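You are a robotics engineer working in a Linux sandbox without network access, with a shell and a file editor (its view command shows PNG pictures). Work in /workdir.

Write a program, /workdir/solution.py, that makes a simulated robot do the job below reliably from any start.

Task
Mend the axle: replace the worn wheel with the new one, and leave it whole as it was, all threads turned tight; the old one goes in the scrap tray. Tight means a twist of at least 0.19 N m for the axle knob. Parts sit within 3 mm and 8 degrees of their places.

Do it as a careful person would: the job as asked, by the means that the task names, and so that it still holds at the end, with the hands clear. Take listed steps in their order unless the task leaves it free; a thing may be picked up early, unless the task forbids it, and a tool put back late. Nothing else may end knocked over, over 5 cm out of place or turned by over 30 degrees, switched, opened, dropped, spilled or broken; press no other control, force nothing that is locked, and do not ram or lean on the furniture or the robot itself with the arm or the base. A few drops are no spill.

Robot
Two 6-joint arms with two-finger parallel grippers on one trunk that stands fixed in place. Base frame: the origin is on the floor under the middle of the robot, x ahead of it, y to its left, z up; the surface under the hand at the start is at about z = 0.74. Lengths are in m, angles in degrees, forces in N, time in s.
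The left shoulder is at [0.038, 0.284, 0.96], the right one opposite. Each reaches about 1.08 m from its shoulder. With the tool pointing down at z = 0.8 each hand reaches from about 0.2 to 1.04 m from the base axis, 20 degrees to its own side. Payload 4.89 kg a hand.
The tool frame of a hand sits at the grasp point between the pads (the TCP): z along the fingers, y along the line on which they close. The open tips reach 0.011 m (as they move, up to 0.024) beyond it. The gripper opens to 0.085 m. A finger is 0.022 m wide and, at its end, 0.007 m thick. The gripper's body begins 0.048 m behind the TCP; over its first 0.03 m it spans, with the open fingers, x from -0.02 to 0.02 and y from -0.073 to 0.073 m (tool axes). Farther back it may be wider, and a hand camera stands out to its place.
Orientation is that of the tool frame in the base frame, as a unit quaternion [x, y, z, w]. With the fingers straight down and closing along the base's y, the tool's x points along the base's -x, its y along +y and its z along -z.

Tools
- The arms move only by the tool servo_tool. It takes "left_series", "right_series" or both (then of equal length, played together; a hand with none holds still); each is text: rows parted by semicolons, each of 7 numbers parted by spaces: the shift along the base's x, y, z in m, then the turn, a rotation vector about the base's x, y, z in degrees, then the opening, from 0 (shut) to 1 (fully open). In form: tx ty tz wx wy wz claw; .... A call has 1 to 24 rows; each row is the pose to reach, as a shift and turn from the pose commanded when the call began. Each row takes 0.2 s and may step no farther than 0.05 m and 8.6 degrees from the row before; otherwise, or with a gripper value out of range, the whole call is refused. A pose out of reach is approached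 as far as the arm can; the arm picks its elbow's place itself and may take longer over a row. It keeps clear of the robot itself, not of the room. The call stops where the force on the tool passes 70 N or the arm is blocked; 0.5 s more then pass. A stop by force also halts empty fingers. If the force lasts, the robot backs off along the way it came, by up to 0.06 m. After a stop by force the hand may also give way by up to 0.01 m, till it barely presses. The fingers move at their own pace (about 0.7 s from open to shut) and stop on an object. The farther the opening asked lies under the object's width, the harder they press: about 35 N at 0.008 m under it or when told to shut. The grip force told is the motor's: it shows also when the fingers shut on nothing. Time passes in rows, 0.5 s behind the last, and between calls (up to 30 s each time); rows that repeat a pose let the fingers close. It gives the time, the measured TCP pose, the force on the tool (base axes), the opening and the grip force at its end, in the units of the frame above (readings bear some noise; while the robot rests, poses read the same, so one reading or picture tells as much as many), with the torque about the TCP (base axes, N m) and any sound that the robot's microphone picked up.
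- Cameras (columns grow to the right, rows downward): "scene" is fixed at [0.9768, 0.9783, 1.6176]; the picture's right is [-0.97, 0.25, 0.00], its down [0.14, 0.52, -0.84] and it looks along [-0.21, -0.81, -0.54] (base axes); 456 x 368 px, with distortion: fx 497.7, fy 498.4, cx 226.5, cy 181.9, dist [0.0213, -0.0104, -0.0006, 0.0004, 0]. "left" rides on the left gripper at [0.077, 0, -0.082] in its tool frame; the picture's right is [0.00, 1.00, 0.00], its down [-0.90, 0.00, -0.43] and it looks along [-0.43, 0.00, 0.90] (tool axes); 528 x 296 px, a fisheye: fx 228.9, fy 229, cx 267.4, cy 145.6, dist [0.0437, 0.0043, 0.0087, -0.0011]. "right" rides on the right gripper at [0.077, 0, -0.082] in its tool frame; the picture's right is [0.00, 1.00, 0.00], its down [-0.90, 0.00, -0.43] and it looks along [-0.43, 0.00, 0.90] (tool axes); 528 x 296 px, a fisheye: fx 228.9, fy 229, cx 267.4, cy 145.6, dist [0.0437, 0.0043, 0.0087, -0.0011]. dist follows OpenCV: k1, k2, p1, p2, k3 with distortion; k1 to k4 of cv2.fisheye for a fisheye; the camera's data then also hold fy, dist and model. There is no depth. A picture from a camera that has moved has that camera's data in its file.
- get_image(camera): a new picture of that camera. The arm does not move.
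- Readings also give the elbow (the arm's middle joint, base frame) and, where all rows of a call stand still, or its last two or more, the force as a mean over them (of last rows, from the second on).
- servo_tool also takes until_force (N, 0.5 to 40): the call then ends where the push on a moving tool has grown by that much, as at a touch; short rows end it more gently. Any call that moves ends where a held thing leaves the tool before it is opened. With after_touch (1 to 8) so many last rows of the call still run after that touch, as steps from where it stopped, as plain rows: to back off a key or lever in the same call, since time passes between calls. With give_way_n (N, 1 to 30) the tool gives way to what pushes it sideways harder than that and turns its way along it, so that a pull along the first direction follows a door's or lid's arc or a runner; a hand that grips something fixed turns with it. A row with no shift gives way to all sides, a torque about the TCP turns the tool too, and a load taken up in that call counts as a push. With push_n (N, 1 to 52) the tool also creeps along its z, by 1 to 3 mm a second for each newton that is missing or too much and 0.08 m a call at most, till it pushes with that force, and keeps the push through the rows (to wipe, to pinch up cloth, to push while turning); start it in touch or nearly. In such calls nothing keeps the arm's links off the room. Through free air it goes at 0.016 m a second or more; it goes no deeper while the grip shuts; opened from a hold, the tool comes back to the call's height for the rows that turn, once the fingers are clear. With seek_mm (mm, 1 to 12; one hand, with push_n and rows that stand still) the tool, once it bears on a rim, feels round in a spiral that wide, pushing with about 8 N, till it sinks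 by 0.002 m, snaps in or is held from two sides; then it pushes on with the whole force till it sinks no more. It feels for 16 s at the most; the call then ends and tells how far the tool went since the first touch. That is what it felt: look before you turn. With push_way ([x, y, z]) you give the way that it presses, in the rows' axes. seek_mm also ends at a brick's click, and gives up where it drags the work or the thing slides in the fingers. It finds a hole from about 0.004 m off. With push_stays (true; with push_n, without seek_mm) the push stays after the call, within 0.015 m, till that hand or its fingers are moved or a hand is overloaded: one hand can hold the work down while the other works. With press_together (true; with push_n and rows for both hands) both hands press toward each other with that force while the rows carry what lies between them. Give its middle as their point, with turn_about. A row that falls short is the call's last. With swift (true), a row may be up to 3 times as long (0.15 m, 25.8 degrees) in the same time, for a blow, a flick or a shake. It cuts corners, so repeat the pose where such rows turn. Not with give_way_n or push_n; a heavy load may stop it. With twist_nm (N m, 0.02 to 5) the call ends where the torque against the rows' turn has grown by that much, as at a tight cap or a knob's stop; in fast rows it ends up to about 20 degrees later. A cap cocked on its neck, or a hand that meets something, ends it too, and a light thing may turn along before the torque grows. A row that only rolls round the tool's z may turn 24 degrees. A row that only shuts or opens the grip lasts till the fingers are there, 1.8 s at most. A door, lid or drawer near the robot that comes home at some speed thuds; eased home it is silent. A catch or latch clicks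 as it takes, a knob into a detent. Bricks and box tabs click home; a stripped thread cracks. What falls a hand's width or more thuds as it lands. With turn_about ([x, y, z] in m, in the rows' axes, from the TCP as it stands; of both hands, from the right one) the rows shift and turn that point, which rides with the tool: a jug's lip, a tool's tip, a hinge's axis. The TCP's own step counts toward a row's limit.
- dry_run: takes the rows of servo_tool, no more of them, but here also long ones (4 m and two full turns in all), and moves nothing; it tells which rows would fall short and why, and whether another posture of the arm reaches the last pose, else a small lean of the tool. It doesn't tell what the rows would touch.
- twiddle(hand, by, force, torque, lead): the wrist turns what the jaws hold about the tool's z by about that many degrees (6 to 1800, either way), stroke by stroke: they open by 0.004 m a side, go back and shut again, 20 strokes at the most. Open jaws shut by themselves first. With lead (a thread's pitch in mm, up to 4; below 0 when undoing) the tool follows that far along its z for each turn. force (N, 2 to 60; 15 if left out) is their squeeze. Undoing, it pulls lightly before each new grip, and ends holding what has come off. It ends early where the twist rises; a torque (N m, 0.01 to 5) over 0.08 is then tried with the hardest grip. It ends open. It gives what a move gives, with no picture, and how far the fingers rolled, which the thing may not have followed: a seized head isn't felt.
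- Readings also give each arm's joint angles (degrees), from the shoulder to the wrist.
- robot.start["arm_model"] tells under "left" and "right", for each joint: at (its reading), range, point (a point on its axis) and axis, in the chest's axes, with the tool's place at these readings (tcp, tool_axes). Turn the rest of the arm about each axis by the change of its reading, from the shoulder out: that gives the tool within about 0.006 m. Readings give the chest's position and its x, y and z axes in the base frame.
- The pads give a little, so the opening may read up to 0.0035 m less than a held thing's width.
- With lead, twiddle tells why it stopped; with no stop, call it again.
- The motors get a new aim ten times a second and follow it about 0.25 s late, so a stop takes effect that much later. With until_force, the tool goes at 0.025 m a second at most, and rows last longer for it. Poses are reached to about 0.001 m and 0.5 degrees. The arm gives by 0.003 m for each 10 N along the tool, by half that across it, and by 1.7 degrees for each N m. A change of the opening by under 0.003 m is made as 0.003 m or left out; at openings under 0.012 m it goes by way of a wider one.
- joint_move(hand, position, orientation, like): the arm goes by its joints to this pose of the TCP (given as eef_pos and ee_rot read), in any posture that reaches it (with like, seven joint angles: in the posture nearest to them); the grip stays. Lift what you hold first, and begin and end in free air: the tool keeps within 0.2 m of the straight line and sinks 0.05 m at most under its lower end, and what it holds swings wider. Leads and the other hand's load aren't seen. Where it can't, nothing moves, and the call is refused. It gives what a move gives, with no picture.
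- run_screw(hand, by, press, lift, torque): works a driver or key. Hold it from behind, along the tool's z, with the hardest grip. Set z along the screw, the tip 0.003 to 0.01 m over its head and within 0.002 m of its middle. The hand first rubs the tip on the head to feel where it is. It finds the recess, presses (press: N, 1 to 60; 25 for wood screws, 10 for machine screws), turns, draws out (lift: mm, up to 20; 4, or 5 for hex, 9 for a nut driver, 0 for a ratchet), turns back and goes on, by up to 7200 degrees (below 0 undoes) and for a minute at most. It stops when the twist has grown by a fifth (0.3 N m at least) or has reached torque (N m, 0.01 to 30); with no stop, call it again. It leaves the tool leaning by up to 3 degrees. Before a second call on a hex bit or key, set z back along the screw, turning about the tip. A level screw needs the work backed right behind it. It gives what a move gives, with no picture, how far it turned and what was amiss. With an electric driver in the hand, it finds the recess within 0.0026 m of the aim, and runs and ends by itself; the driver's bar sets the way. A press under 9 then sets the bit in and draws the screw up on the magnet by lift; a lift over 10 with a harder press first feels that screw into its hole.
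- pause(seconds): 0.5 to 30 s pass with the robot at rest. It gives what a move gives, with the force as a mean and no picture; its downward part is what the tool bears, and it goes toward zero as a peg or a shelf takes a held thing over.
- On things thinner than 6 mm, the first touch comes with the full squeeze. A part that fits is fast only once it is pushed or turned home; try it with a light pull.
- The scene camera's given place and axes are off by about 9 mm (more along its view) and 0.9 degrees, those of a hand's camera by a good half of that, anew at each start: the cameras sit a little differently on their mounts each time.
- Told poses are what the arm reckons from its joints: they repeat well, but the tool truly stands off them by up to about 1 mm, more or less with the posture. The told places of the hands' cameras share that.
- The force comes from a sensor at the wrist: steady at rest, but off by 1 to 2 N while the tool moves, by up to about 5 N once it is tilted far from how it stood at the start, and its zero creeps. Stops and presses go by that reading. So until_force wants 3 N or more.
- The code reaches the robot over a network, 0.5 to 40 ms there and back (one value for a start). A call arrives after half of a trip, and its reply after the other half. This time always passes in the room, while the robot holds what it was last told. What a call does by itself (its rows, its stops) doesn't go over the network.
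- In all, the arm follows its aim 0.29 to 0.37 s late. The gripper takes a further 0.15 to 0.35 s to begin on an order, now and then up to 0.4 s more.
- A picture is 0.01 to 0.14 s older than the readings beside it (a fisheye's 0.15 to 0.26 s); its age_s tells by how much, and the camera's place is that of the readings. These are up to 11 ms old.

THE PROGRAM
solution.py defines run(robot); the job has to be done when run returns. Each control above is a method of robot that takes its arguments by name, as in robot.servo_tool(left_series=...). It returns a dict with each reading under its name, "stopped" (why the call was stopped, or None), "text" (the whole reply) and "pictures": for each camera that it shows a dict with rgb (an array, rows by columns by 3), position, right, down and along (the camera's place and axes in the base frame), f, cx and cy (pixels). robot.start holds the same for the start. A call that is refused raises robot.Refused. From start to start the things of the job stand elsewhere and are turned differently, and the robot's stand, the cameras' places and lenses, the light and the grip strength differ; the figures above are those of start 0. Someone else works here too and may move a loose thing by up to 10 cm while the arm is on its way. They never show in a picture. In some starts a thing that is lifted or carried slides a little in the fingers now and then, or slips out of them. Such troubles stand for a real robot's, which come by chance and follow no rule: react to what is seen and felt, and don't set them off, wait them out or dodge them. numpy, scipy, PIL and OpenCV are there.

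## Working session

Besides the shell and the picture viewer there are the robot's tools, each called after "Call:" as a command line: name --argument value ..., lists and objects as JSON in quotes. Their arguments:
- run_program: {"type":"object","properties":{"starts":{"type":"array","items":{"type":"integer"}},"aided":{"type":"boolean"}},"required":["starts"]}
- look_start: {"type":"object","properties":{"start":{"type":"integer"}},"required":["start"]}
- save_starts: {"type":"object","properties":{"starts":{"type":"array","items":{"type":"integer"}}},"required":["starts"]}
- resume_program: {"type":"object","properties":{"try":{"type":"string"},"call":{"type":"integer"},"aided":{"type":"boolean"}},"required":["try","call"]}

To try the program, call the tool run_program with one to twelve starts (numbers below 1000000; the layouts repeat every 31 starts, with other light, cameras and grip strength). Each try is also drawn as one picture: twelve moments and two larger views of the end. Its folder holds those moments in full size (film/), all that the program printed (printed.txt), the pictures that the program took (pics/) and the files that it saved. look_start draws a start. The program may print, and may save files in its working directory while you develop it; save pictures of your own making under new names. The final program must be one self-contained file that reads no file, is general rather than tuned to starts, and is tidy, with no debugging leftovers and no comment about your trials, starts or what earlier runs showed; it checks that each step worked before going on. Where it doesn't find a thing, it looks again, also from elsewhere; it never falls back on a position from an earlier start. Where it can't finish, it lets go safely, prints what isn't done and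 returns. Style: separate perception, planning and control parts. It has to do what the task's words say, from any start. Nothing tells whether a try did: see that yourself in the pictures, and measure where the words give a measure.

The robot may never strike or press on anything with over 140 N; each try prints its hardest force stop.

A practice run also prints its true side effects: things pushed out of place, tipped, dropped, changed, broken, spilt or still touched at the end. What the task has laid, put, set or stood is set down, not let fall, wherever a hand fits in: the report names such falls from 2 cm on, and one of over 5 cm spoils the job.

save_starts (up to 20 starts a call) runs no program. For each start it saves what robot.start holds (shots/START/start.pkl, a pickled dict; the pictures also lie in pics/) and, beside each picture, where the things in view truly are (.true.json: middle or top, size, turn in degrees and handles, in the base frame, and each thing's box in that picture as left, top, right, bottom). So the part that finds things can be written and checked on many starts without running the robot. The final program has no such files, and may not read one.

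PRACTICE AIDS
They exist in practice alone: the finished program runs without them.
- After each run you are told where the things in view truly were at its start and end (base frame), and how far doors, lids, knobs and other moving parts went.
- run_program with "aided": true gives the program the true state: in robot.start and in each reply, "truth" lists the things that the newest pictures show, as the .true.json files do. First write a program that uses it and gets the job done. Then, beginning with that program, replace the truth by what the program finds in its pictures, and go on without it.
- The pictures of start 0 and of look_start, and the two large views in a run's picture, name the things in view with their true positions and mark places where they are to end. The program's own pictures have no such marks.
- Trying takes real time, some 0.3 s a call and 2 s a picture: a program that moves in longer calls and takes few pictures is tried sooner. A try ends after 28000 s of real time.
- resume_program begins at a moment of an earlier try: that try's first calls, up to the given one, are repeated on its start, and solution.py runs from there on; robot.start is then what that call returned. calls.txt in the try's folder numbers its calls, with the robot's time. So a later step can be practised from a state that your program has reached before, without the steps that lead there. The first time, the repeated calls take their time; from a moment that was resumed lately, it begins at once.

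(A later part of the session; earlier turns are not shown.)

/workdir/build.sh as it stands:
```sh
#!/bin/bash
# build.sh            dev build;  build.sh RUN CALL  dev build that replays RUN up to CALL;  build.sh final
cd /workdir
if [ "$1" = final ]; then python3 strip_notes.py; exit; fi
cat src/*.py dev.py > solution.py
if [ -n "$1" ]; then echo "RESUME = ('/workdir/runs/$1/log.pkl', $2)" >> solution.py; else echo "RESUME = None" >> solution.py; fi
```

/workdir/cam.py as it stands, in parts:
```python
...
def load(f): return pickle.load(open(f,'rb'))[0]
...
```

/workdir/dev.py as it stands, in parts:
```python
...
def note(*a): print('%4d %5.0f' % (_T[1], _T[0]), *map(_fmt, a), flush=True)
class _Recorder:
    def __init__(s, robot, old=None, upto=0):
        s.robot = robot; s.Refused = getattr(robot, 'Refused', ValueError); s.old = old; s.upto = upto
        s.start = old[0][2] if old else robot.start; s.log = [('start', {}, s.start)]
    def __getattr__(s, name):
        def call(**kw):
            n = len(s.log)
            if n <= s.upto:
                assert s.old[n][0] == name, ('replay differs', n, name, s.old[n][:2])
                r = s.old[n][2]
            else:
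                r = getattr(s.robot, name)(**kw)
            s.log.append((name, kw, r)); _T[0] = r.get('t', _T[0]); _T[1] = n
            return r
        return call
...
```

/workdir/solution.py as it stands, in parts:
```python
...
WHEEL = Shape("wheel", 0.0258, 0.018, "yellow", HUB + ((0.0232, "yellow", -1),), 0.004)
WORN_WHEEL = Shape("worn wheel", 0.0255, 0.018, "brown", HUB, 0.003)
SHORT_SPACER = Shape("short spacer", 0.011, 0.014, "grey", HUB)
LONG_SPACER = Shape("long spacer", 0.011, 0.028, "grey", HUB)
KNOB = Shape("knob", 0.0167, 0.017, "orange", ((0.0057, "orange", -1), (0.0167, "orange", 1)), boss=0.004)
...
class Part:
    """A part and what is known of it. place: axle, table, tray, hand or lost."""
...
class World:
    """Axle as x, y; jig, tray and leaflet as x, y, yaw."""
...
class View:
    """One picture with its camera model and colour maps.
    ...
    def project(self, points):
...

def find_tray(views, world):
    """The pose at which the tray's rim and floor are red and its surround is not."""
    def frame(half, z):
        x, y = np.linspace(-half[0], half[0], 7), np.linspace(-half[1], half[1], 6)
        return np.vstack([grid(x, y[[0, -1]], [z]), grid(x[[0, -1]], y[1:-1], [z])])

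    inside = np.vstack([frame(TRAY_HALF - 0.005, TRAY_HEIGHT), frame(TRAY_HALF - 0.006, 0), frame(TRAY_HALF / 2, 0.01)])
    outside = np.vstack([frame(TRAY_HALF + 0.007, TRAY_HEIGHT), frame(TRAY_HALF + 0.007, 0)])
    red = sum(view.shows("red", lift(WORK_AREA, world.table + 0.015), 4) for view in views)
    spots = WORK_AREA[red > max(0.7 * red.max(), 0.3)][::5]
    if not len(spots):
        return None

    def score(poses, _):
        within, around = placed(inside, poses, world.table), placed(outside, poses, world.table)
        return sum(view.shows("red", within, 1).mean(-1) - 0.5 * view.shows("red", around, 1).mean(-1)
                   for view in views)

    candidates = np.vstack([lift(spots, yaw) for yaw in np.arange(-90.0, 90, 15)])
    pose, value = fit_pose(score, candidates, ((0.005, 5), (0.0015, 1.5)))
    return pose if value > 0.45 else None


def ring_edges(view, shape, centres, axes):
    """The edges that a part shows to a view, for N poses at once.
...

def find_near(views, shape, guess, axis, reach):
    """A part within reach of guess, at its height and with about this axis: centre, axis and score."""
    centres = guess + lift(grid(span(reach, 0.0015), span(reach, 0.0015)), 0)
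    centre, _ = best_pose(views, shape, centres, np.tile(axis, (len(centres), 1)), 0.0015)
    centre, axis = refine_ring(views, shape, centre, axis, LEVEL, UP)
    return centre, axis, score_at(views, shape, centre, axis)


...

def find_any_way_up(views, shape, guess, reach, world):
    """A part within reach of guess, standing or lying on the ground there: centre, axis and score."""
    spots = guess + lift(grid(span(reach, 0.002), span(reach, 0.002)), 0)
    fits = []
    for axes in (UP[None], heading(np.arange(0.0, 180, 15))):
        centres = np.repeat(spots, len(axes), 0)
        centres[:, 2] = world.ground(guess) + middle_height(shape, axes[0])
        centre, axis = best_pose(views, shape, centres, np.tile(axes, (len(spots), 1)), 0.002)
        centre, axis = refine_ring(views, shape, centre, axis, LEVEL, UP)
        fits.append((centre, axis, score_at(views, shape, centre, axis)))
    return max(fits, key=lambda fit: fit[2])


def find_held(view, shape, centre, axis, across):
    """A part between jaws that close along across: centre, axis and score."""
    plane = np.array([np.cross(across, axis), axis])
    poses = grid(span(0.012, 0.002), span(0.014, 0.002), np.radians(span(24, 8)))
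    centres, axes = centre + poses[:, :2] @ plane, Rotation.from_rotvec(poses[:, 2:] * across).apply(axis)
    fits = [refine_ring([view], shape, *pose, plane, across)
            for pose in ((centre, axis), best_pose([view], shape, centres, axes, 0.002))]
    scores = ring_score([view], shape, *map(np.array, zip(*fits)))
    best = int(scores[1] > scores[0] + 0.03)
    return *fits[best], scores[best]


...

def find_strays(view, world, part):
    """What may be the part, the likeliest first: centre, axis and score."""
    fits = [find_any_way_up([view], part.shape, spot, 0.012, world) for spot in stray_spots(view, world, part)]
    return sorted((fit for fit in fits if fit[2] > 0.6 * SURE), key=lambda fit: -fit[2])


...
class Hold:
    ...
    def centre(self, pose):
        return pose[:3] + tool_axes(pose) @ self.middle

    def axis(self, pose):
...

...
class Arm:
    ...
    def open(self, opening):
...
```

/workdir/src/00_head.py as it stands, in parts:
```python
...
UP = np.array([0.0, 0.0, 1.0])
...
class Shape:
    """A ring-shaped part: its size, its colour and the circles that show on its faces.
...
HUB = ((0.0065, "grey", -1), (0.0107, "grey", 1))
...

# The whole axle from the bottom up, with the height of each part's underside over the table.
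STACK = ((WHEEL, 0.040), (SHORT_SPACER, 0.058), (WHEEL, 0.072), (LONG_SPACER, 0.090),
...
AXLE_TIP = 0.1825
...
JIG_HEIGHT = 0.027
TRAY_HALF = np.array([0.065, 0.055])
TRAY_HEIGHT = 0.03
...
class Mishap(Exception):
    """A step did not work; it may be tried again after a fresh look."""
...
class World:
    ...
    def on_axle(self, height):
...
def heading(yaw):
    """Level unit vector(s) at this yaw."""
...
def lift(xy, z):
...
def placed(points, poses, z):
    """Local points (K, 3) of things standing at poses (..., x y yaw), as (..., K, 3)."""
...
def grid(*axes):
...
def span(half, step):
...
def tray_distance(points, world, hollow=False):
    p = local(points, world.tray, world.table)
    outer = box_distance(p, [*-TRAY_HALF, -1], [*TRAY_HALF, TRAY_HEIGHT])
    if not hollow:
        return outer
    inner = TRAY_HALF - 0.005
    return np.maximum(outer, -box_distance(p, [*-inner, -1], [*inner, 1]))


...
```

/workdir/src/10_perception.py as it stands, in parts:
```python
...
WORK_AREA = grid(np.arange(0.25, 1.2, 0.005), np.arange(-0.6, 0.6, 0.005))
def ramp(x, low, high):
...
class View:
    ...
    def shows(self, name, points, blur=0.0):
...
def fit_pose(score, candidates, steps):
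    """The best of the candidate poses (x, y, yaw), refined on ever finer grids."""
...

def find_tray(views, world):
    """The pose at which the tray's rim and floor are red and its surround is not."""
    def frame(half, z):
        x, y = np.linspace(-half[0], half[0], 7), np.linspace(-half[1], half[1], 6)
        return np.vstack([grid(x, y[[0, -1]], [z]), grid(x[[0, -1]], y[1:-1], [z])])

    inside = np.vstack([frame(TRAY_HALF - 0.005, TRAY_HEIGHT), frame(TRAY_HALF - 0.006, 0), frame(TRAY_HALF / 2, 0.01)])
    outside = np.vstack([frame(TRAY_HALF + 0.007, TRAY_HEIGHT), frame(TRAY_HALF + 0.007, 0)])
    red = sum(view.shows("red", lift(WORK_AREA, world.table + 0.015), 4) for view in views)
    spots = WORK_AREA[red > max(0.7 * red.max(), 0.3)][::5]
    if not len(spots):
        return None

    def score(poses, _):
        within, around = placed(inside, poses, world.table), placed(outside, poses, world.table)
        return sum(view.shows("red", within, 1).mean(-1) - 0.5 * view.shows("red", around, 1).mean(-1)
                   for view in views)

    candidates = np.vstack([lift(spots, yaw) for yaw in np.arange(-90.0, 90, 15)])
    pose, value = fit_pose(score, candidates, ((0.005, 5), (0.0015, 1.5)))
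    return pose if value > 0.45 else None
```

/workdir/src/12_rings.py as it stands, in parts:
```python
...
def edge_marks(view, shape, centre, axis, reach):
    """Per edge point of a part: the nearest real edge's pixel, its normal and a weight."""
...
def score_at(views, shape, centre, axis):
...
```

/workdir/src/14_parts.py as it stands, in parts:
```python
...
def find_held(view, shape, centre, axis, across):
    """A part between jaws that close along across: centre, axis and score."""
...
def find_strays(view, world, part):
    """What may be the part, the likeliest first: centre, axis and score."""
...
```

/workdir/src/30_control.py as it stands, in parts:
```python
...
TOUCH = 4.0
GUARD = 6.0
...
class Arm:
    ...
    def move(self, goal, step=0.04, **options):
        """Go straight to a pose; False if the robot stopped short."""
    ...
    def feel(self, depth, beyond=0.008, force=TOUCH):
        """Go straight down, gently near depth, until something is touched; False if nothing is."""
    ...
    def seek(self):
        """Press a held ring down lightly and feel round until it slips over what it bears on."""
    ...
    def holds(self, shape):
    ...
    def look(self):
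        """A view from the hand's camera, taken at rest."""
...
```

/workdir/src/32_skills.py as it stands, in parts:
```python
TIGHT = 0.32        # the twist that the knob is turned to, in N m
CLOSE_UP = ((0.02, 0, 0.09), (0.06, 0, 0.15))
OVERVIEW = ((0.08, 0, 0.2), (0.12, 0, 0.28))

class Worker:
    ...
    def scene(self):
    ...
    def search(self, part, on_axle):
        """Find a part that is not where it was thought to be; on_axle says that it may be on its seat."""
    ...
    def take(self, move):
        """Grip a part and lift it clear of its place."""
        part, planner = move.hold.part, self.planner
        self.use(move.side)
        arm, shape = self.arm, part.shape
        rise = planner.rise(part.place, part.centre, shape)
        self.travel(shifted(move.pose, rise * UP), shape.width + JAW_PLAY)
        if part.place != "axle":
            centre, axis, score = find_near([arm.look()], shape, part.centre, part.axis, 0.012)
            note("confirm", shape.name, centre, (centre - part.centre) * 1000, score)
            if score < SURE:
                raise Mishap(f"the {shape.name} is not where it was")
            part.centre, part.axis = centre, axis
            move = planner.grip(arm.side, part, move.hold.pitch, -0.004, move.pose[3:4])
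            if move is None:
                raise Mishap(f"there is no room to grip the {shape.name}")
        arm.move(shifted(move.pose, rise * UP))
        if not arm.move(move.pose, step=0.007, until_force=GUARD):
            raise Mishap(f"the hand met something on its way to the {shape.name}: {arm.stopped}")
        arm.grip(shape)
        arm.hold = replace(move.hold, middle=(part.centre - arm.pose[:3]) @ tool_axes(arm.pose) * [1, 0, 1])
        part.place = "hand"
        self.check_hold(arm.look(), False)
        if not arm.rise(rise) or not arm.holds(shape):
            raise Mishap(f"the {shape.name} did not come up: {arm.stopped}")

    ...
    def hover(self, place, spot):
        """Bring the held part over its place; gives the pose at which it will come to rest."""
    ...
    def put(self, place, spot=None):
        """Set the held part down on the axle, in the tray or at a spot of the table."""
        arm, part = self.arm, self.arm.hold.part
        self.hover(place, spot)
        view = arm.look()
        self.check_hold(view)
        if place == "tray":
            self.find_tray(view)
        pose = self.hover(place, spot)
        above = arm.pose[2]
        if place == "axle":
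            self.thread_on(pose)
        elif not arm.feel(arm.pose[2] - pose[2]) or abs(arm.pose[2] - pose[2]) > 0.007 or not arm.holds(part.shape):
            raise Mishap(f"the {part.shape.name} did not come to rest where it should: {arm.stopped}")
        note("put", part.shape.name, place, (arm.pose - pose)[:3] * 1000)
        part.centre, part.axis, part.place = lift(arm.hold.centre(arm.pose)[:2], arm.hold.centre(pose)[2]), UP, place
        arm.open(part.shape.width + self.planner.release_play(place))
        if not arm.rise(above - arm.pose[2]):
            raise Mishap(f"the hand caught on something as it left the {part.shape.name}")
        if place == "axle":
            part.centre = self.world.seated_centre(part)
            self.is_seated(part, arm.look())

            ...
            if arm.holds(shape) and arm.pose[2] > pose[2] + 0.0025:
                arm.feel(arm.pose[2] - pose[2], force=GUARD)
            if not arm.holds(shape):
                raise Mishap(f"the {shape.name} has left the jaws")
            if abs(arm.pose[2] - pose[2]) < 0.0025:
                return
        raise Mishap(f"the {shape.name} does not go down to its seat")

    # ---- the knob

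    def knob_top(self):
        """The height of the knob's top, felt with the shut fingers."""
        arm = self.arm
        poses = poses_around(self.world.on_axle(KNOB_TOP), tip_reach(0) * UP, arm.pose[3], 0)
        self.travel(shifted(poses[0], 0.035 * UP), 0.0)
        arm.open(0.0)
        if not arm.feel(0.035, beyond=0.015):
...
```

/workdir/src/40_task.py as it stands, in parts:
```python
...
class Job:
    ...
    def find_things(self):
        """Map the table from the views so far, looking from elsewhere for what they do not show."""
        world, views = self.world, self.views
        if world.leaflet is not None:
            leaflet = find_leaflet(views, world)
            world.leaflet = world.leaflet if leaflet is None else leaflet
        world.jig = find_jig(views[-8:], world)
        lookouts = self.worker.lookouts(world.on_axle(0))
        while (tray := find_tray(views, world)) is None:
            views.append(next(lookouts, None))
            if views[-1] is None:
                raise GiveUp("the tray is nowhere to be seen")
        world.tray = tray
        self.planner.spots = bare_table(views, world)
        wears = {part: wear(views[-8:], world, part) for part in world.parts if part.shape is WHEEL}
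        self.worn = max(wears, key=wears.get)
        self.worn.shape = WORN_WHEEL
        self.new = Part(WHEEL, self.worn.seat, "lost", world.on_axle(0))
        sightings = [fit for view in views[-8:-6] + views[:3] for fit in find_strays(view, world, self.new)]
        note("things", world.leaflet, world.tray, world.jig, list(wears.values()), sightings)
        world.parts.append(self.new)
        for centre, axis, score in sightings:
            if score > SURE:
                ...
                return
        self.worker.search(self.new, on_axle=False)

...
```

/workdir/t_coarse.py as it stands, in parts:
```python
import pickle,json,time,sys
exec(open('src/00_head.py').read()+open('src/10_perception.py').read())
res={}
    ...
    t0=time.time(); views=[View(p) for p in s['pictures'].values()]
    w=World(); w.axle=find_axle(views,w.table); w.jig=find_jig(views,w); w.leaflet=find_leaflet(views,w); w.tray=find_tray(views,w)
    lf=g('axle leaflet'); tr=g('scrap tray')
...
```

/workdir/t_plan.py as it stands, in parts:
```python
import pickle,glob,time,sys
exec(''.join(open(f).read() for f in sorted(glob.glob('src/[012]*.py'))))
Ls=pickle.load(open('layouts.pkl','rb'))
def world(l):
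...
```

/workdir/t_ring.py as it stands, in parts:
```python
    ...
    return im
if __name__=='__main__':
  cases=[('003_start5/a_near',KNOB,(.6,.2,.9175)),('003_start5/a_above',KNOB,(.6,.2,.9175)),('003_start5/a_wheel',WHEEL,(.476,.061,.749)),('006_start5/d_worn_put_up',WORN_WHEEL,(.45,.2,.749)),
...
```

View /workdir/runs/012_start5/film.png

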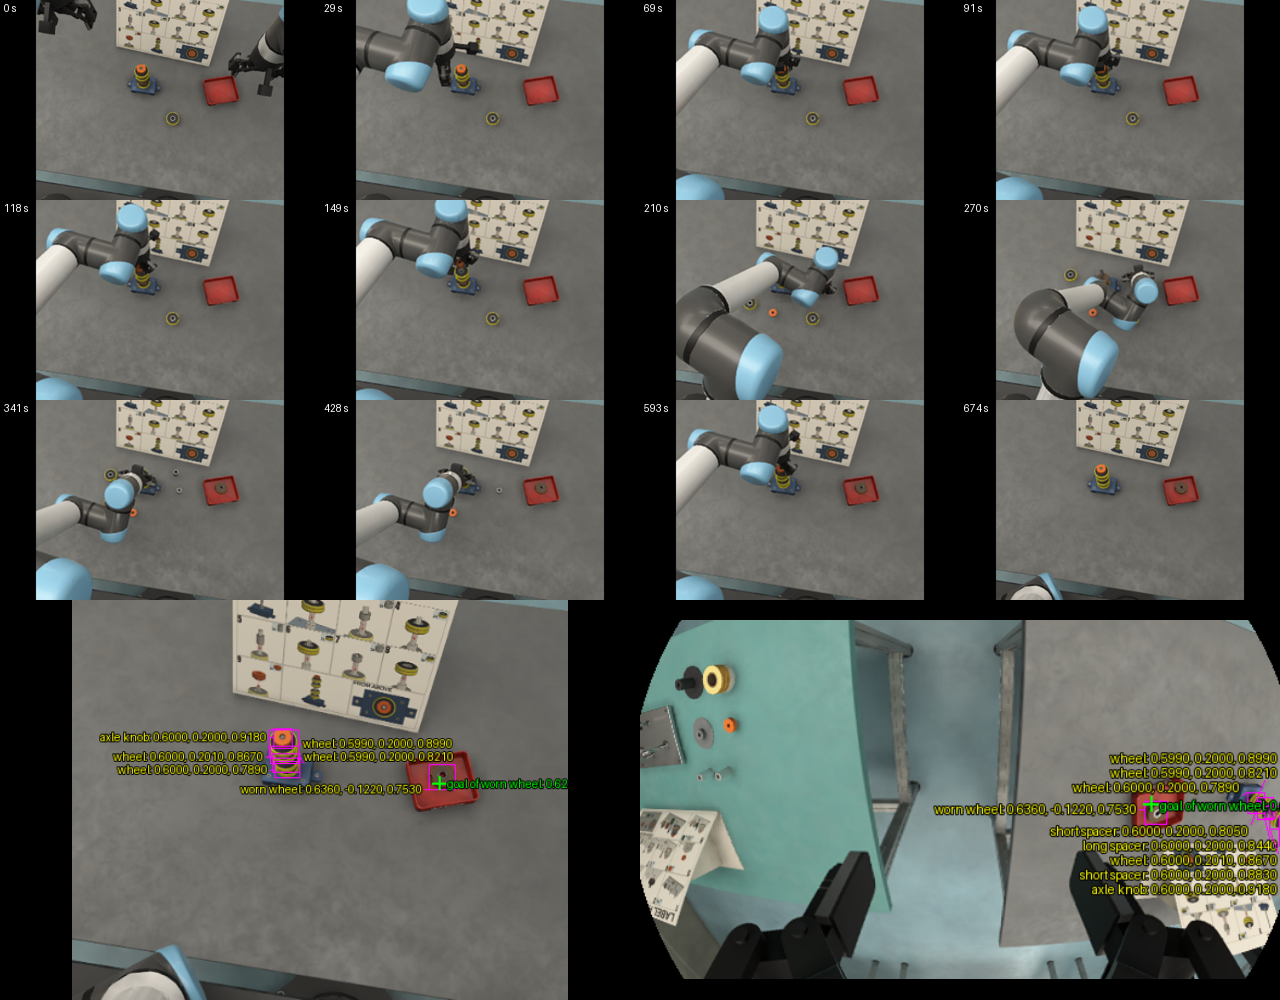

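```bash
cd /workdir
cat > rp.py <<'E'
"""replay a run offline with its own solution.py; collect the arguments of chosen functions"""
import pickle,sys,io,contextlib,copy
def replay(run,hooks=(),upto=None,quiet=True,src=None):
    ns={'__name__':'sol'}; import types,sys
    m=types.ModuleType('sol'); sys.modules['sol']=m; ns=m.__dict__
    exec(src or open(f'runs/{run}/solution.py').read(),ns)
    old=pickle.load(open(f'runs/{run}/log.pkl','rb')); got=[]
    V=ns['View']; init=V.__init__
    def vinit(s,p,mount=None,fingers=None): init(s,p,mount,fingers); s.raw=(p,fingers); 
    V.__init__=vinit
    rem=V.remount
    def vrem(s,mount): rem(s,mount); s.mnt=mount
    V.remount=vrem
    def plain(a):
        if isinstance(a,V): return ('view',a.raw[0],a.mnt,a.raw[1])
        if isinstance(a,list): return [plain(x) for x in a]
        if isinstance(a,ns['Shape']): return a.name
        if isinstance(a,ns['World']): return {k:copy.deepcopy(v) for k,v in vars(a).items() if k!='parts'}|{'parts':[plain(p) for p in a.parts]}
        if isinstance(a,ns['Part']): return dict(shape=a.shape.name,seat=a.seat,place=a.place,centre=a.centre.copy(),axis=a.axis.copy())
        return copy.deepcopy(a)
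    for h in hooks:
        def wrap(f,h=h):
            def g(*a,**k):
                args=[plain(x) for x in a]; r=f(*a,**k); got.append((h,ns['_T'][1],args,copy.deepcopy(r))); return r
            return g
        ns[h]=wrap(ns[h])
    r=ns['_Recorder'](None,old,upto or len(old)-1)
    with contextlib.redirect_stdout(io.StringIO() if quiet else sys.stdout):
        try: ns['_run'](r)
        except AttributeError as e:
            if 'NoneType' not in str(e): raise
    return got
if __name__=='__main__':
    for run in sys.argv[1:]:
        got=replay(run,('find_held','find_tray','find_near','find_strays','find_any_way_up'))
        pickle.dump(got,open(f'runs/{run}/got.pkl','wb')); print(run,len(got))
E
time python3 rp.py 012_start5
cat > lab.py <<'E'
import pickle,glob,time,sys
exec(''.join(open(f).read() for f in sorted(glob.glob('src/[012]*.py'))))
np.set_printoptions(precision=4,suppress=True,linewidth=200)
SH={s.name:s for s in (WHEEL,WORN_WHEEL,SHORT_SPACER,LONG_SPACER,KNOB)}
def mkview(a):
    v=View(a[1],a[2],a[3]); v.pic=a[1]; return v
def mkworld(d):
    return World(**{k:v for k,v in d.items() if k!='parts'},parts=[mkpart(p) for p in d['parts']])
def mkpart(p): return Part(SH[p['shape']],p['seat'],p['place'],p['centre'],p['axis'])
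def got(run,name): return [g for g in pickle.load(open(glob.glob(f'runs/{run}*/got.pkl')[0],'rb')) if g[0]==name]
def overlay(view,shape,c,a,sc=3,half=65,mask=True,txt=''):
    u=np.round(view.project(c)).astype(int); im=view.pic['rgb'][:,:,::-1].copy()
    if mask: im[view.open<.5,0]=120
    im=np.pad(im,((half+200,half+200),(half+200,half+200),(0,0)))[u[1]+200:u[1]+200+2*half,u[0]+200:u[0]+200+2*half]
    im=cv2.resize(im,None,fx=sc,fy=sc,interpolation=cv2.INTER_CUBIC)
    for e in ring_edges(view,shape,c[None],a[None]):
        for q in (view.project(e[3][0])-u+half+0.5)*sc-0.5: cv2.circle(im,tuple(np.round(q*8).astype(int)),9,(255,0,255),-1,cv2.LINE_AA,3)
    cv2.putText(im,txt,(3,14),0,.5,(0,255,0)); return im
def sheet(ims,cols,f='v/a.png'):
    ims=list(ims)
    while len(ims)%cols: ims.append(ims[0]*0)
    cv2.imwrite(f,np.vstack([np.hstack(ims[k:k+cols]) for k in range(0,len(ims),cols)]))
E
python3 - <<'E'
exec(open('lab.py').read())
G=got('012','find_held')
sheet([overlay(mkview(a[0]),SH[a[1]],a[2],a[3],txt=str(n)) for _,n,a,r in G[:12]],4)
E
```

```text
012_start5 55
real	0m22.153s
user	0m21.127s
sys	0m0.700s
```

View /workdir/v/a.png

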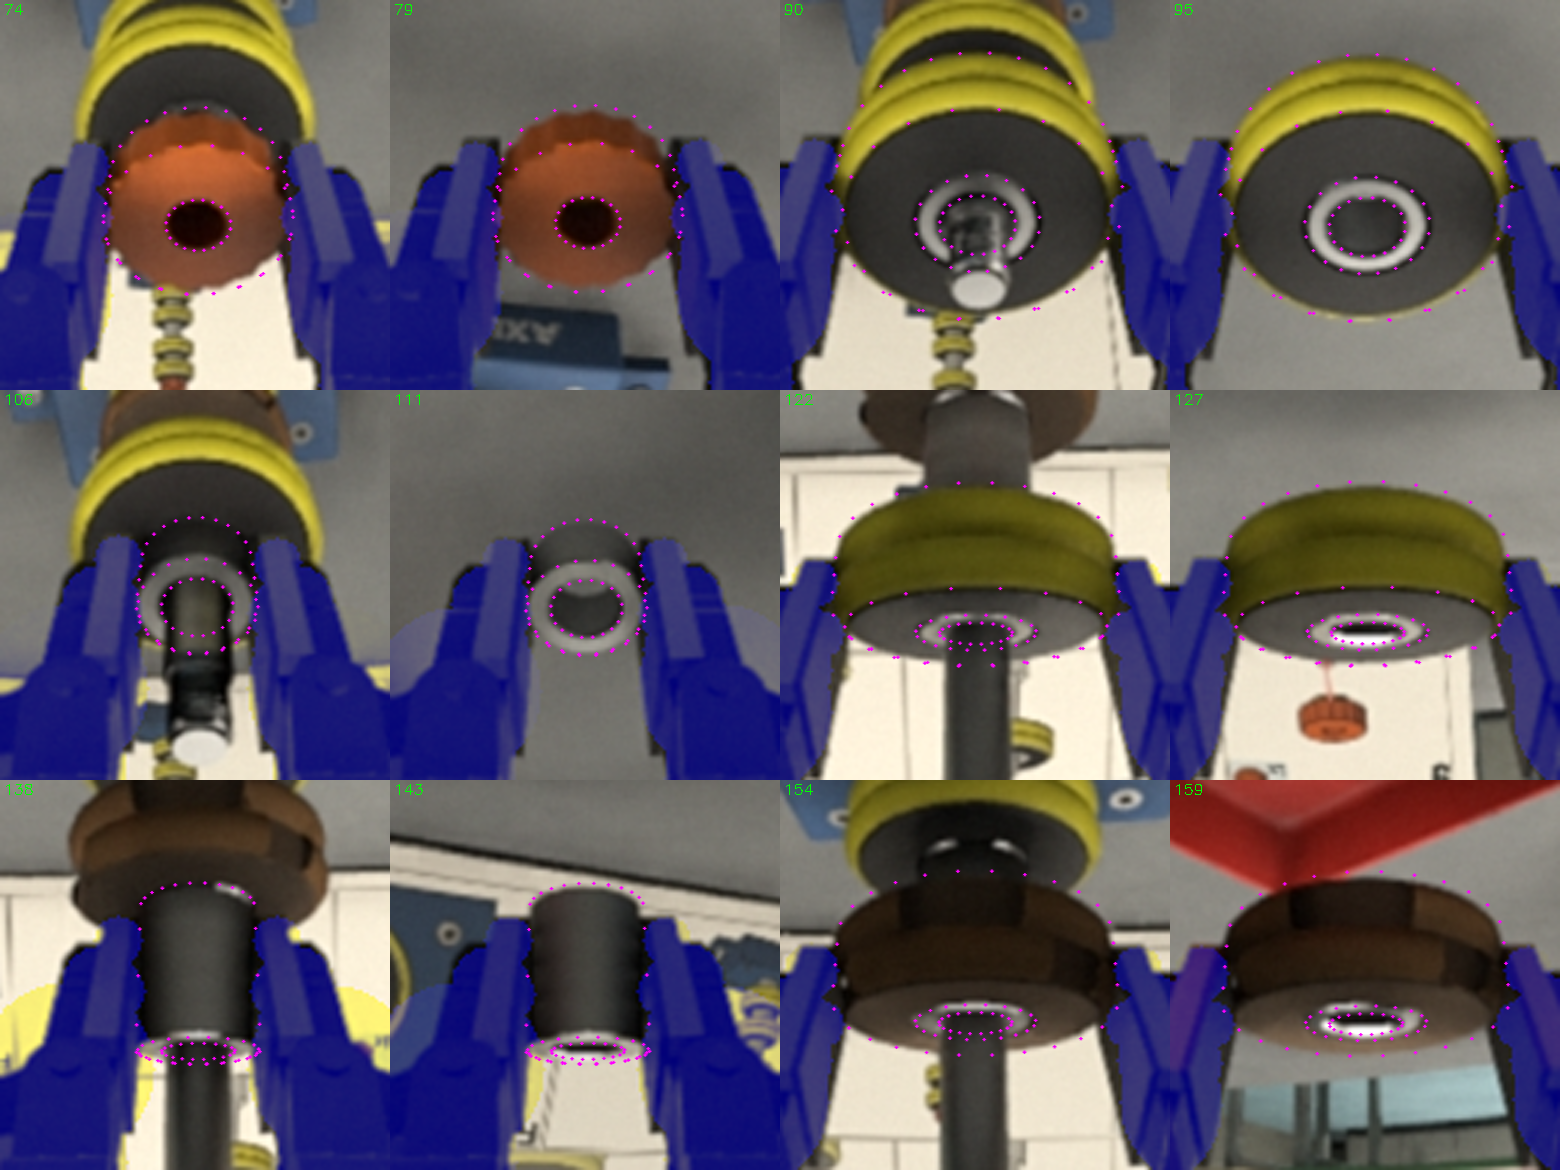

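```bash
cd /workdir && cat > t_size.py <<'E'
exec(open('lab.py').read())
from collections import defaultdict
D=defaultdict(list)
for run in sys.argv[1:]:
  cases=[(mkview(a[0]),SH[a[1]],a[2],a[3],'held%d'%(abs(mkview(a[0]).axes[2,2])<.7)) for _,n,a,r in got(run,'find_held')]
  cases+=[(mkview(a[0][0]),SH[a[1]],r[0],r[1],'near') for _,n,a,r in got(run,'find_near') if np.any(a[0][0][2]) and r[2]>.6]
  for v,sh,c,ax,tag in cases:
    E=ring_edges(v,sh,c[None],ax[None]); M=edge_marks(v,sh,c,ax,2.5); k=0
    for j,e in enumerate(E):
        pts,out=e[3][0],e[4][0]; m=M[k:k+len(pts)]; k+=len(pts)
        sc=np.linalg.norm(v.project(pts+1e-4*out)-v.project(pts),axis=1)/1e-4
        d=((m[:,:2]-v.project(pts))*m[:,2:4]).sum(1)/sc*1000
        groups={'c%d'%j:slice(None)} if j<len(E)-1 else dict(far=slice(0,12),near=slice(12,24),flank=slice(24,30))
        for g,s in groups.items():
            ok=m[s,4]>.3
            if ok.sum()>2: D[sh.name,g,tag].append(np.median(d[s][ok]))
for k in sorted(D): print(k,np.round(np.median(D[k]),2),np.round(D[k],1))
E
python3 t_size.py 012
python3 - <<'E'
exec(open('lab.py').read())
G=got('012','find_tray')
def draw(v,pose,col):
    im=v.im
    for z,h in ((TRAY_HEIGHT,TRAY_HALF),(0,TRAY_HALF)):
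        P=placed(np.array([[1,1,0],[1,-1,0],[-1,-1,0],[-1,1,0],[1,1,0]])*[*h,0]+[0,0,z],pose,.74)
        for a,b in zip(P,P[1:]):
            for q in (v.project(np.linspace(a,b,14))+.5)*2.5-.5: cv2.circle(im,tuple(np.round(q).astype(int)),1,col,-1)
ims=[]
for a in (G[-1][2][0][0],G[1][2][0][3]):
    v=mkview(a); v.im=cv2.resize(v.pic['rgb'][:,:,::-1],None,fx=2.5,fy=2.5,interpolation=cv2.INTER_CUBIC); draw(v,np.array([.623,-.121,-72]),(0,255,0)); ims.append(v.im)
sheet(ims,1)
E
```

```text
('knob', 'c0', 'held0') -0.39 [-0.3 -0.5 -0.3 -0.7]
('knob', 'c0', 'near') -0.47 [-0.5 -0.4]
('knob', 'c1', 'held0') -0.6 [ 0.1 -0.8 -0.6 -0.6]
('knob', 'c1', 'near') -0.41 [-0.5 -0.3]
('knob', 'far', 'held0') -0.95 [-0.9 -0.9 -1.  -1.1]
('knob', 'far', 'near') -0.88 [-1.  -0.8]
('knob', 'flank', 'near') -0.4 [-0.4 -0.4]
('knob', 'near', 'held0') -0.86 [-0.9 -0.9 -0.7 -0.8]
('knob', 'near', 'near') -0.6 [-0.6 -0.6]
('long spacer', 'c0', 'held1') -0.58 [ 0.3 -0.5 -0.7 -0.9]
('long spacer', 'c0', 'near') -0.18 [-0.4  0.1]
('long spacer', 'c1', 'held1') 0.46 [0.6 0.5 0.4 0.3]
('long spacer', 'c1', 'near') -0.06 [-0.1 -0. ]
('long spacer', 'far', 'held1') -0.4 [ 0.3 -0.9  0.1 -0.9]
('long spacer', 'far', 'near') -0.16 [-0.6  0.3]
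('long spacer', 'flank', 'near') -0.47 [-0.4 -0.5]
('long spacer', 'near', 'held1') -1.26 [-1.4 -1.3 -0.2]
('long spacer', 'near', 'near') -0.47 [-0.5 -0.4]
('short spacer', 'c0', 'held0') 0.07 [ 0.3  0.1 -0.2  0.1]
('short spacer', 'c0', 'near') 0.05 [-0.4  0.5]
('short spacer', 'c1', 'held0') 0.01 [ 0.1 -0.4 -0.1  0.1]
('short spacer', 'c1', 'near') 0.09 [-0.1  0.3]
('short spacer', 'far', 'held0') -0.41 [ 0.2 -0.4 -0.8 -0.4]
('short spacer', 'far', 'near') -0.44 [-0.5 -0.4]
('short spacer', 'flank', 'near') -0.6 [-0.7 -0.5]
('short spacer', 'near', 'held0') -0.35 [-0.4 -0.7 -0.3 -0.1]
('short spacer', 'near', 'near') -0.26 [-0.4 -0.1]
('wheel', 'c0', 'held0') 0.35 [ 0.6  0.4 -0.   0.3]
('wheel', 'c0', 'held1') -0.64 [ 0.1 -0.3 -0.  -1.3 -1.  -1. ]
('wheel', 'c0', 'near') 0.27 [-0.6  0.5 -0.6  0.4  0.1  0.6]
('wheel', 'c1', 'held0') -0.56 [-0.6 -0.6 -0.5 -0.5]
('wheel', 'c1', 'held1') -0.51 [-0.4 -0.4 -0.5 -0.7 -0.5 -0.5]
('wheel', 'c1', 'near') -0.33 [-0.3 -0.3 -0.3 -0.3 -0.6 -0.4]
('wheel', 'c2', 'held0') -0.8 [-0.5 -0.9 -0.8 -0.8]
('wheel', 'c2', 'held1') 0.36 [0.2 0.1 0.4 0.6 0.5 0.3]
('wheel', 'c2', 'near') -0.64 [-0.2 -0.7 -0.1 -0.6 -0.8 -1. ]
('wheel', 'far', 'held0') -0.6 [-0.3 -0.6 -0.7 -0.6]
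('wheel', 'far', 'held1') -0.73 [-0.8 -0.9 -0.7 -0.6 -0.6 -0.8]
('wheel', 'far', 'near') -0.38 [-0.7 -0.  -0.5 -0.2 -0.1 -0.6]
('wheel', 'flank', 'near') 0.14 [0.  0.5 0.1 0.1 0.2 0.2]
('wheel', 'near', 'held0') 0.15 [0.1 0.  0.4 0.2]
('wheel', 'near', 'near') 0.56 [0.6 0.8 0.5 0.7 0.4 0.4]
('worn wheel', 'c0', 'held1') -0.32 [-0.1 -0.5]
('worn wheel', 'c1', 'held1') -0.36 [-0.2 -0.6]
('worn wheel', 'far', 'held1') -0.88 [-0.9 -0.8]
('worn wheel', 'near', 'held1') -0.47 [-0.5 -0.4]
```

View /workdir/v/a.png

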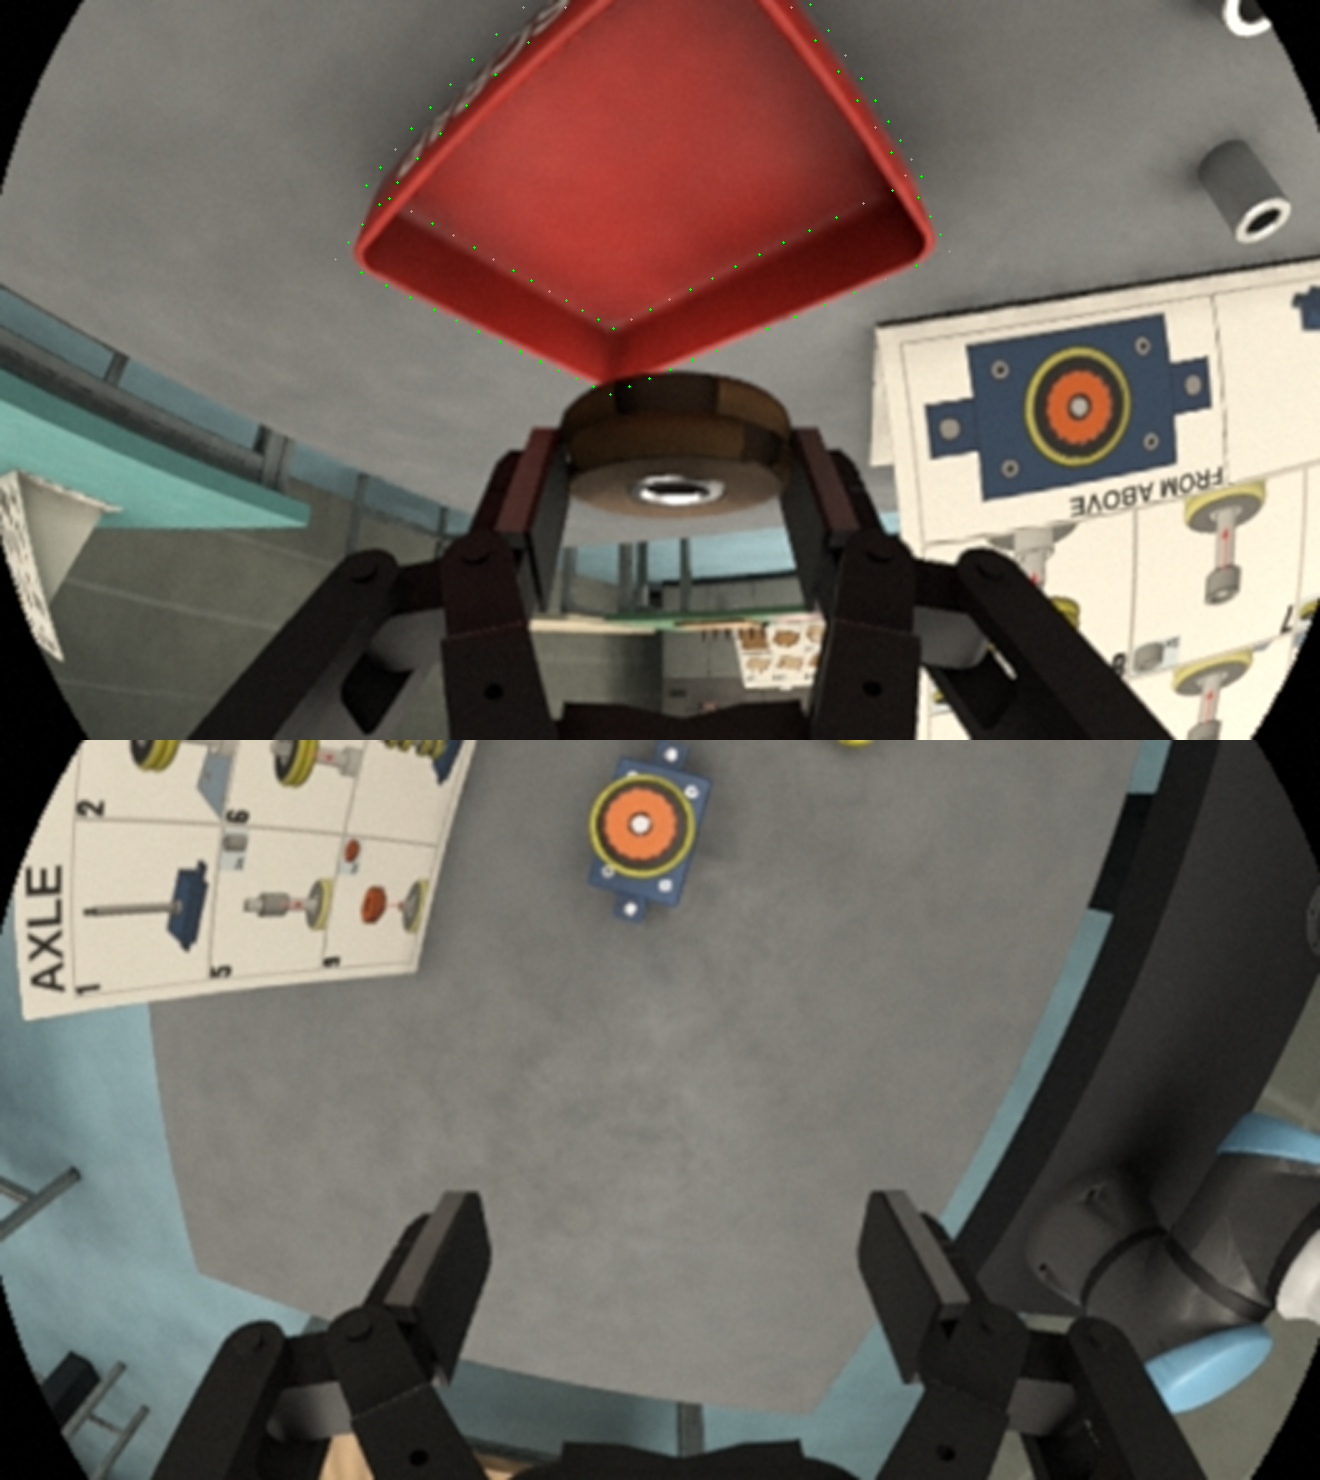

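```bash
cd /workdir && python3 - <<'E'
s=open('src/00_head.py').read()
a=s.index('HUB = '); b=s.index('# The whole axle')
s=s[:a]+'''HUB = ((0.0067, "grey", -1), (0.0102, "grey", 1))
SPACER_END = ((0.0065, "grey", -1), (0.0107, "grey", 1))
WHEEL = Shape("wheel", 0.0256, 0.018, "yellow", HUB + ((0.0227, "yellow", -1),), 0.0042)
WORN_WHEEL = Shape("worn wheel", 0.025, 0.018, "brown", HUB, 0.003)
SHORT_SPACER = Shape("short spacer", 0.0107, 0.014, "grey", SPACER_END)
LONG_SPACER = Shape("long spacer", 0.0107, 0.028, "grey", SPACER_END)
KNOB = Shape("knob", 0.0161, 0.017, "orange", ((0.0053, "orange", -1), (0.0161, "orange", 1)), boss=0.0045)

'''+s[b:]
s=s.replace("TRAY_HALF = np.array([0.065, 0.055])","TRAY_HALF = np.array([0.063, 0.053])").replace("inner = TRAY_HALF - 0.005","inner = TRAY_HALF - 0.003")
open('src/00_head.py','w').write(s)
s=open('src/10_perception.py').read()
a=s.index('def find_tray')
s=s[:a]+'''def find_tray(views, world):
    """The pose at which the tray's outline holds the most red and the least table."""
    middle = world.table + TRAY_HEIGHT / 2
    red = sum(view.shows("red", lift(WORK_AREA, middle), 4) for view in views).astype(np.float32)
    red = cv2.blur(red.reshape(len(np.unique(WORK_AREA[:, 0])), -1), (15, 15)).ravel()
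    if red.max() < 0.15:
        return None
    spot = WORK_AREA[red.argmax()]
    points = lift(spot + grid(span(0.132, 0.006), span(0.132, 0.006)), middle)
    views = sorted(views, key=lambda view: -view.shows("red", points).sum())[:4]
    evidence = [view.shows("red", points, 1) - view.shows("table", points, 1) for view in views]

    def score(poses, _):
        axes = np.stack([heading(poses[:, 2]), heading(poses[:, 2] + 90)], -1)
        x, y = np.moveaxis((points - lift(poses[:, None, :2], middle)) @ axes, -1, 0)
        total = 0
        for view, shown in zip(views, evidence):
            rays = points - view.position
            dx, dy = np.moveaxis(rays / rays[:, 2:] * TRAY_HEIGHT / 2 @ axes, -1, 0)
            corner = (np.abs(x * dy - y * dx) - TRAY_HALF[0] * np.abs(dy) - TRAY_HALF[1] * np.abs(dx)) / np.hypot(dx, dy)
            outside = np.max([np.abs(x) - np.abs(dx) - TRAY_HALF[0], np.abs(y) - np.abs(dy) - TRAY_HALF[1], corner], 0)
            total = total + ramp(outside, 0.004, -0.004) @ shown
        return total

    candidates = grid(span(0.048, 0.012), span(0.048, 0.012), np.arange(-90.0, 90, 15)) + [*spot, 0]
    return fit_pose(score, candidates, ((0.004, 4), (0.001, 1)))[0]


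'''
open('src/10_perception.py','w').write(s)
E
sed -i "s/; w.leaflet=find_leaflet(views,w)/; w.leaflet=find_leaflet(views,w) if len(sys.argv)>1 else np.zeros(3)/; /^pickle.dump/d" t_coarse.py; python3 t_coarse.py | awk '{print $1,$(NF-5),$(NF-4),$(NF-3),$(NF-2),$(NF-1),$NF}' | column -c 200
python3 - <<'E'
exec(open('lab.py').read())
for _,n,a,r in got('012','find_tray'):
    t0=time.time(); print(n,find_tray([mkview(x) for x in a[0]],mkworld(a[1])),time.time()-t0)
for _,n,a,r in got('012','find_held'):
    v=mkview(a[0]); c,ax,s=find_held(v,SH[a[1]],*a[2:]); ah=np.cross(a[4],UP)
    print(n,a[1],((c-a[2])@np.c_[ah,UP]*1000).round(1),np.degrees(np.arctan2(ax@ah,ax[2])).round(1),round(s,2),'expected score %.2f'%score_at([v],SH[a[1]],a[2],a[3]))
E
```

```text
2 [  0.622  -0.118 -72.   ] 0.4369821548461914
30 [  0.622  -0.118 -72.   ] 0.6071360111236572
159 [  0.626  -0.121 -72.   ] 0.2528727054595947
74 knob [ 2.2 -3.1] -2.3 0.77 expected score 0.74
79 knob [ 2.8 -3.9] -3.6 0.84 expected score 0.79
90 wheel [ 0.3 -0.9] -1.2 0.77 expected score 0.75
95 wheel [ 0.8 -0.9] -1.3 0.87 expected score 0.86
106 short spacer [ 11.1 -10.2] -30.1 0.82 expected score 0.74
111 short spacer [ 1.1 -1.7] -0.9 0.84 expected score 0.83
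122 wheel [ 4.4 -1.5] -1.5 0.64 expected score 0.58
127 wheel [ 4.5 -1.8] -0.0 0.69 expected score 0.63
138 long spacer [10.4 -5. ] 13.5 0.77 expected score 0.59
143 long spacer [ 6.8 -2.8] 4.6 0.77 expected score 0.60
154 worn wheel [ 5.  -1.9] -1.0 0.68 expected score 0.60
159 worn wheel [ 5.1 -2. ] -0.7 0.79 expected score 0.74
171 wheel [ 2.4 -1.6] -0.2 0.66 expected score 0.56
176 wheel [ 3.3 -1.8] -0.2 0.68 expected score 0.60
193 long spacer [ 8.9 -5.6] 14.3 0.77 expected score 0.55
198 long spacer [ 6.9 -3. ] 5.3 0.79 expected score 0.62
215 wheel [ 3.1 -1.6] -0.8 0.65 expected score 0.55
220 wheel [ 3.5 -1.5] -0.4 0.67 expected score 0.63
236 short spacer [ 15.3 -15.3] -29.4 0.92 expected score 0.85
241 short spacer [ 0.6 -0.7] -1.4 0.74 expected score 0.75
257 wheel [ 1.2 -1.1] -1.3 0.86 expected score 0.85
262 wheel [ 0.8 -0.9] -0.2 0.82 expected score 0.81
278 knob [ 2.3 -2.9] -1.5 0.83 expected score 0.81
283 knob [ 3.1 -3.6] -1.3 0.77 expected score 0.74bash: column: command not found
```

```bash
cd /workdir && python3 t_coarse.py | sed 's/.*tray//' | tr '\n' ';'; python3 - <<'E'
s=open('src/32_skills.py').read()
s=s.replace('''CLOSE_UP = ((0.02, 0, 0.09), (0.06, 0, 0.15))
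OVERVIEW = ((0.08, 0, 0.2), (0.12, 0, 0.28))''','''# Where a point lies in tool axes to be looked at from near by or from well above.
CLOSE_UP = ((0.02, 0, 0.09), (0, 0, 0.15))
OVERVIEW = ((-0.02, 0, 0.2), (-0.04, 0, 0.28))''')
s=s.replace("part.centre, part.axis, 0.012)","part.centre, part.axis, 0.018)")
s=s.replace('''        if place == "tray":
            self.find_tray(view)
''','''        if place == "tray":
            self.follow_tray(view)
''')
a=s.index('    def find_tray'); b=s.index('    # ---- the knob')
s=s[:a]+'''    def follow_tray(self, view):
        """Place the tray anew from over it, going after it if it has been moved."""
        for _ in range(4):
            tray = find_tray([view], self.world)
            tray = find_tray([self.scene()], self.world) if tray is None else tray
            note("tray", self.world.tray, tray)
            if tray is None:
                break
            moved = np.linalg.norm(tray[:2] - self.world.tray[:2])
            self.world.tray = tray
            if moved < 0.012:
                return
            self.hover("tray", None)
            view = self.arm.look()
        raise Mishap("the tray is not where it was")

    def thread_on(self, pose):
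        """Bring the held part down over the axle's tip and on to its seat, where the hand is at pose."""
        arm, shape = self.arm, self.arm.hold.part.shape
        over_tip = arm.hold.centre(arm.pose)[2] - shape.height / 2 - self.world.on_axle(AXLE_TIP)[2]
        arm.move(np.r_[pose[:2], arm.pose[2] - over_tip + 0.012, pose[3:]], step=0.007, until_force=TOUCH)
        touched = arm.feel(0.012, beyond=0.004)
        for _ in range(3):
            if not touched:
                arm.feel(arm.pose[2] - pose[2], force=GUARD)
            note("thread", (arm.pose - pose)[:3] * 1000, touched)
            if arm.holds(shape) and arm.pose[2] > pose[2] + 0.0015:
                arm.seek()
                note("seek", (arm.pose - pose)[:3] * 1000, arm.stopped)
            if not arm.holds(shape):
                raise Mishap(f"the {shape.name} has left the jaws")
            if abs(arm.pose[2] - pose[2]) < 0.0025:
                return
            touched = False
        raise Mishap(f"the {shape.name} does not go down to its seat")

'''+s[b:]
open('src/32_skills.py','w').write(s)
s=open('src/40_task.py').read()
a=s.index("        sightings = ["); b=s.index("        self.worker.search(self.new")
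s=s[:a]+'''        note("things", world.leaflet, world.tray, world.jig, list(wears.values()))
        world.parts.append(self.new)
        for view in views[::-1]:
            for centre, axis, score in find_strays(view, world, self.new):
                note("new", centre, axis, score)
                if score > 0.7:
                    self.new.centre, self.new.axis, self.new.place = centre, axis, "table"
                    return
'''+s[b:]
open('src/40_task.py','w').write(s)
E
./build.sh; python3 -c "import solution"
```

```text
 [-4. -5.] -1.0 0.7s; [-1. -3.] -1.0 0.5s; [-5.  1.] 0.0 0.5s; [-5. -8.] -2.0 0.5s; [ 6. -3.] -2.0 0.8s; [-1.  3.] 0.0 0.6s; [-1. -1.] 0.0 0.6s; [ 3. -6.] -1.0 0.6s; [ -7. -13.] 0.0 0.5s; [ 0. -1.] -1.0 0.6s; [4. 6.] -1.0 0.5s; [  3. -10.] 2.0 0.6s; [3. 7.] 0.0 0.6s; [ 4. -3.] -2.0 0.6s; [  5. -11.] 0.0 0.5s; [-2. -2.] -1.0 0.7s; [-3. -4.] 2.0 0.5s; [-1. -8.] 0.0 0.5s; [-3. -6.] -1.0 0.6s; [1. 3.] 0.0 0.7s; [-2.  4.] -1.0 0.5s; [-3. -2.] 1.0 0.5s; [-8. -1.] -1.0 0.7s; [-1. -1.] 0.0 0.6s; [4. 4.] -2.0 0.6s; [1. 3.] 1.0 0.6s; [-1. -2.] 1.0 0.7s; [ 2. -4.] 1.0 0.5s; [-7.  1.] 0.0 0.6s; [0. 0.] -2.0 0.6s; [ 6. -7.] 1.0 0.7s;
```

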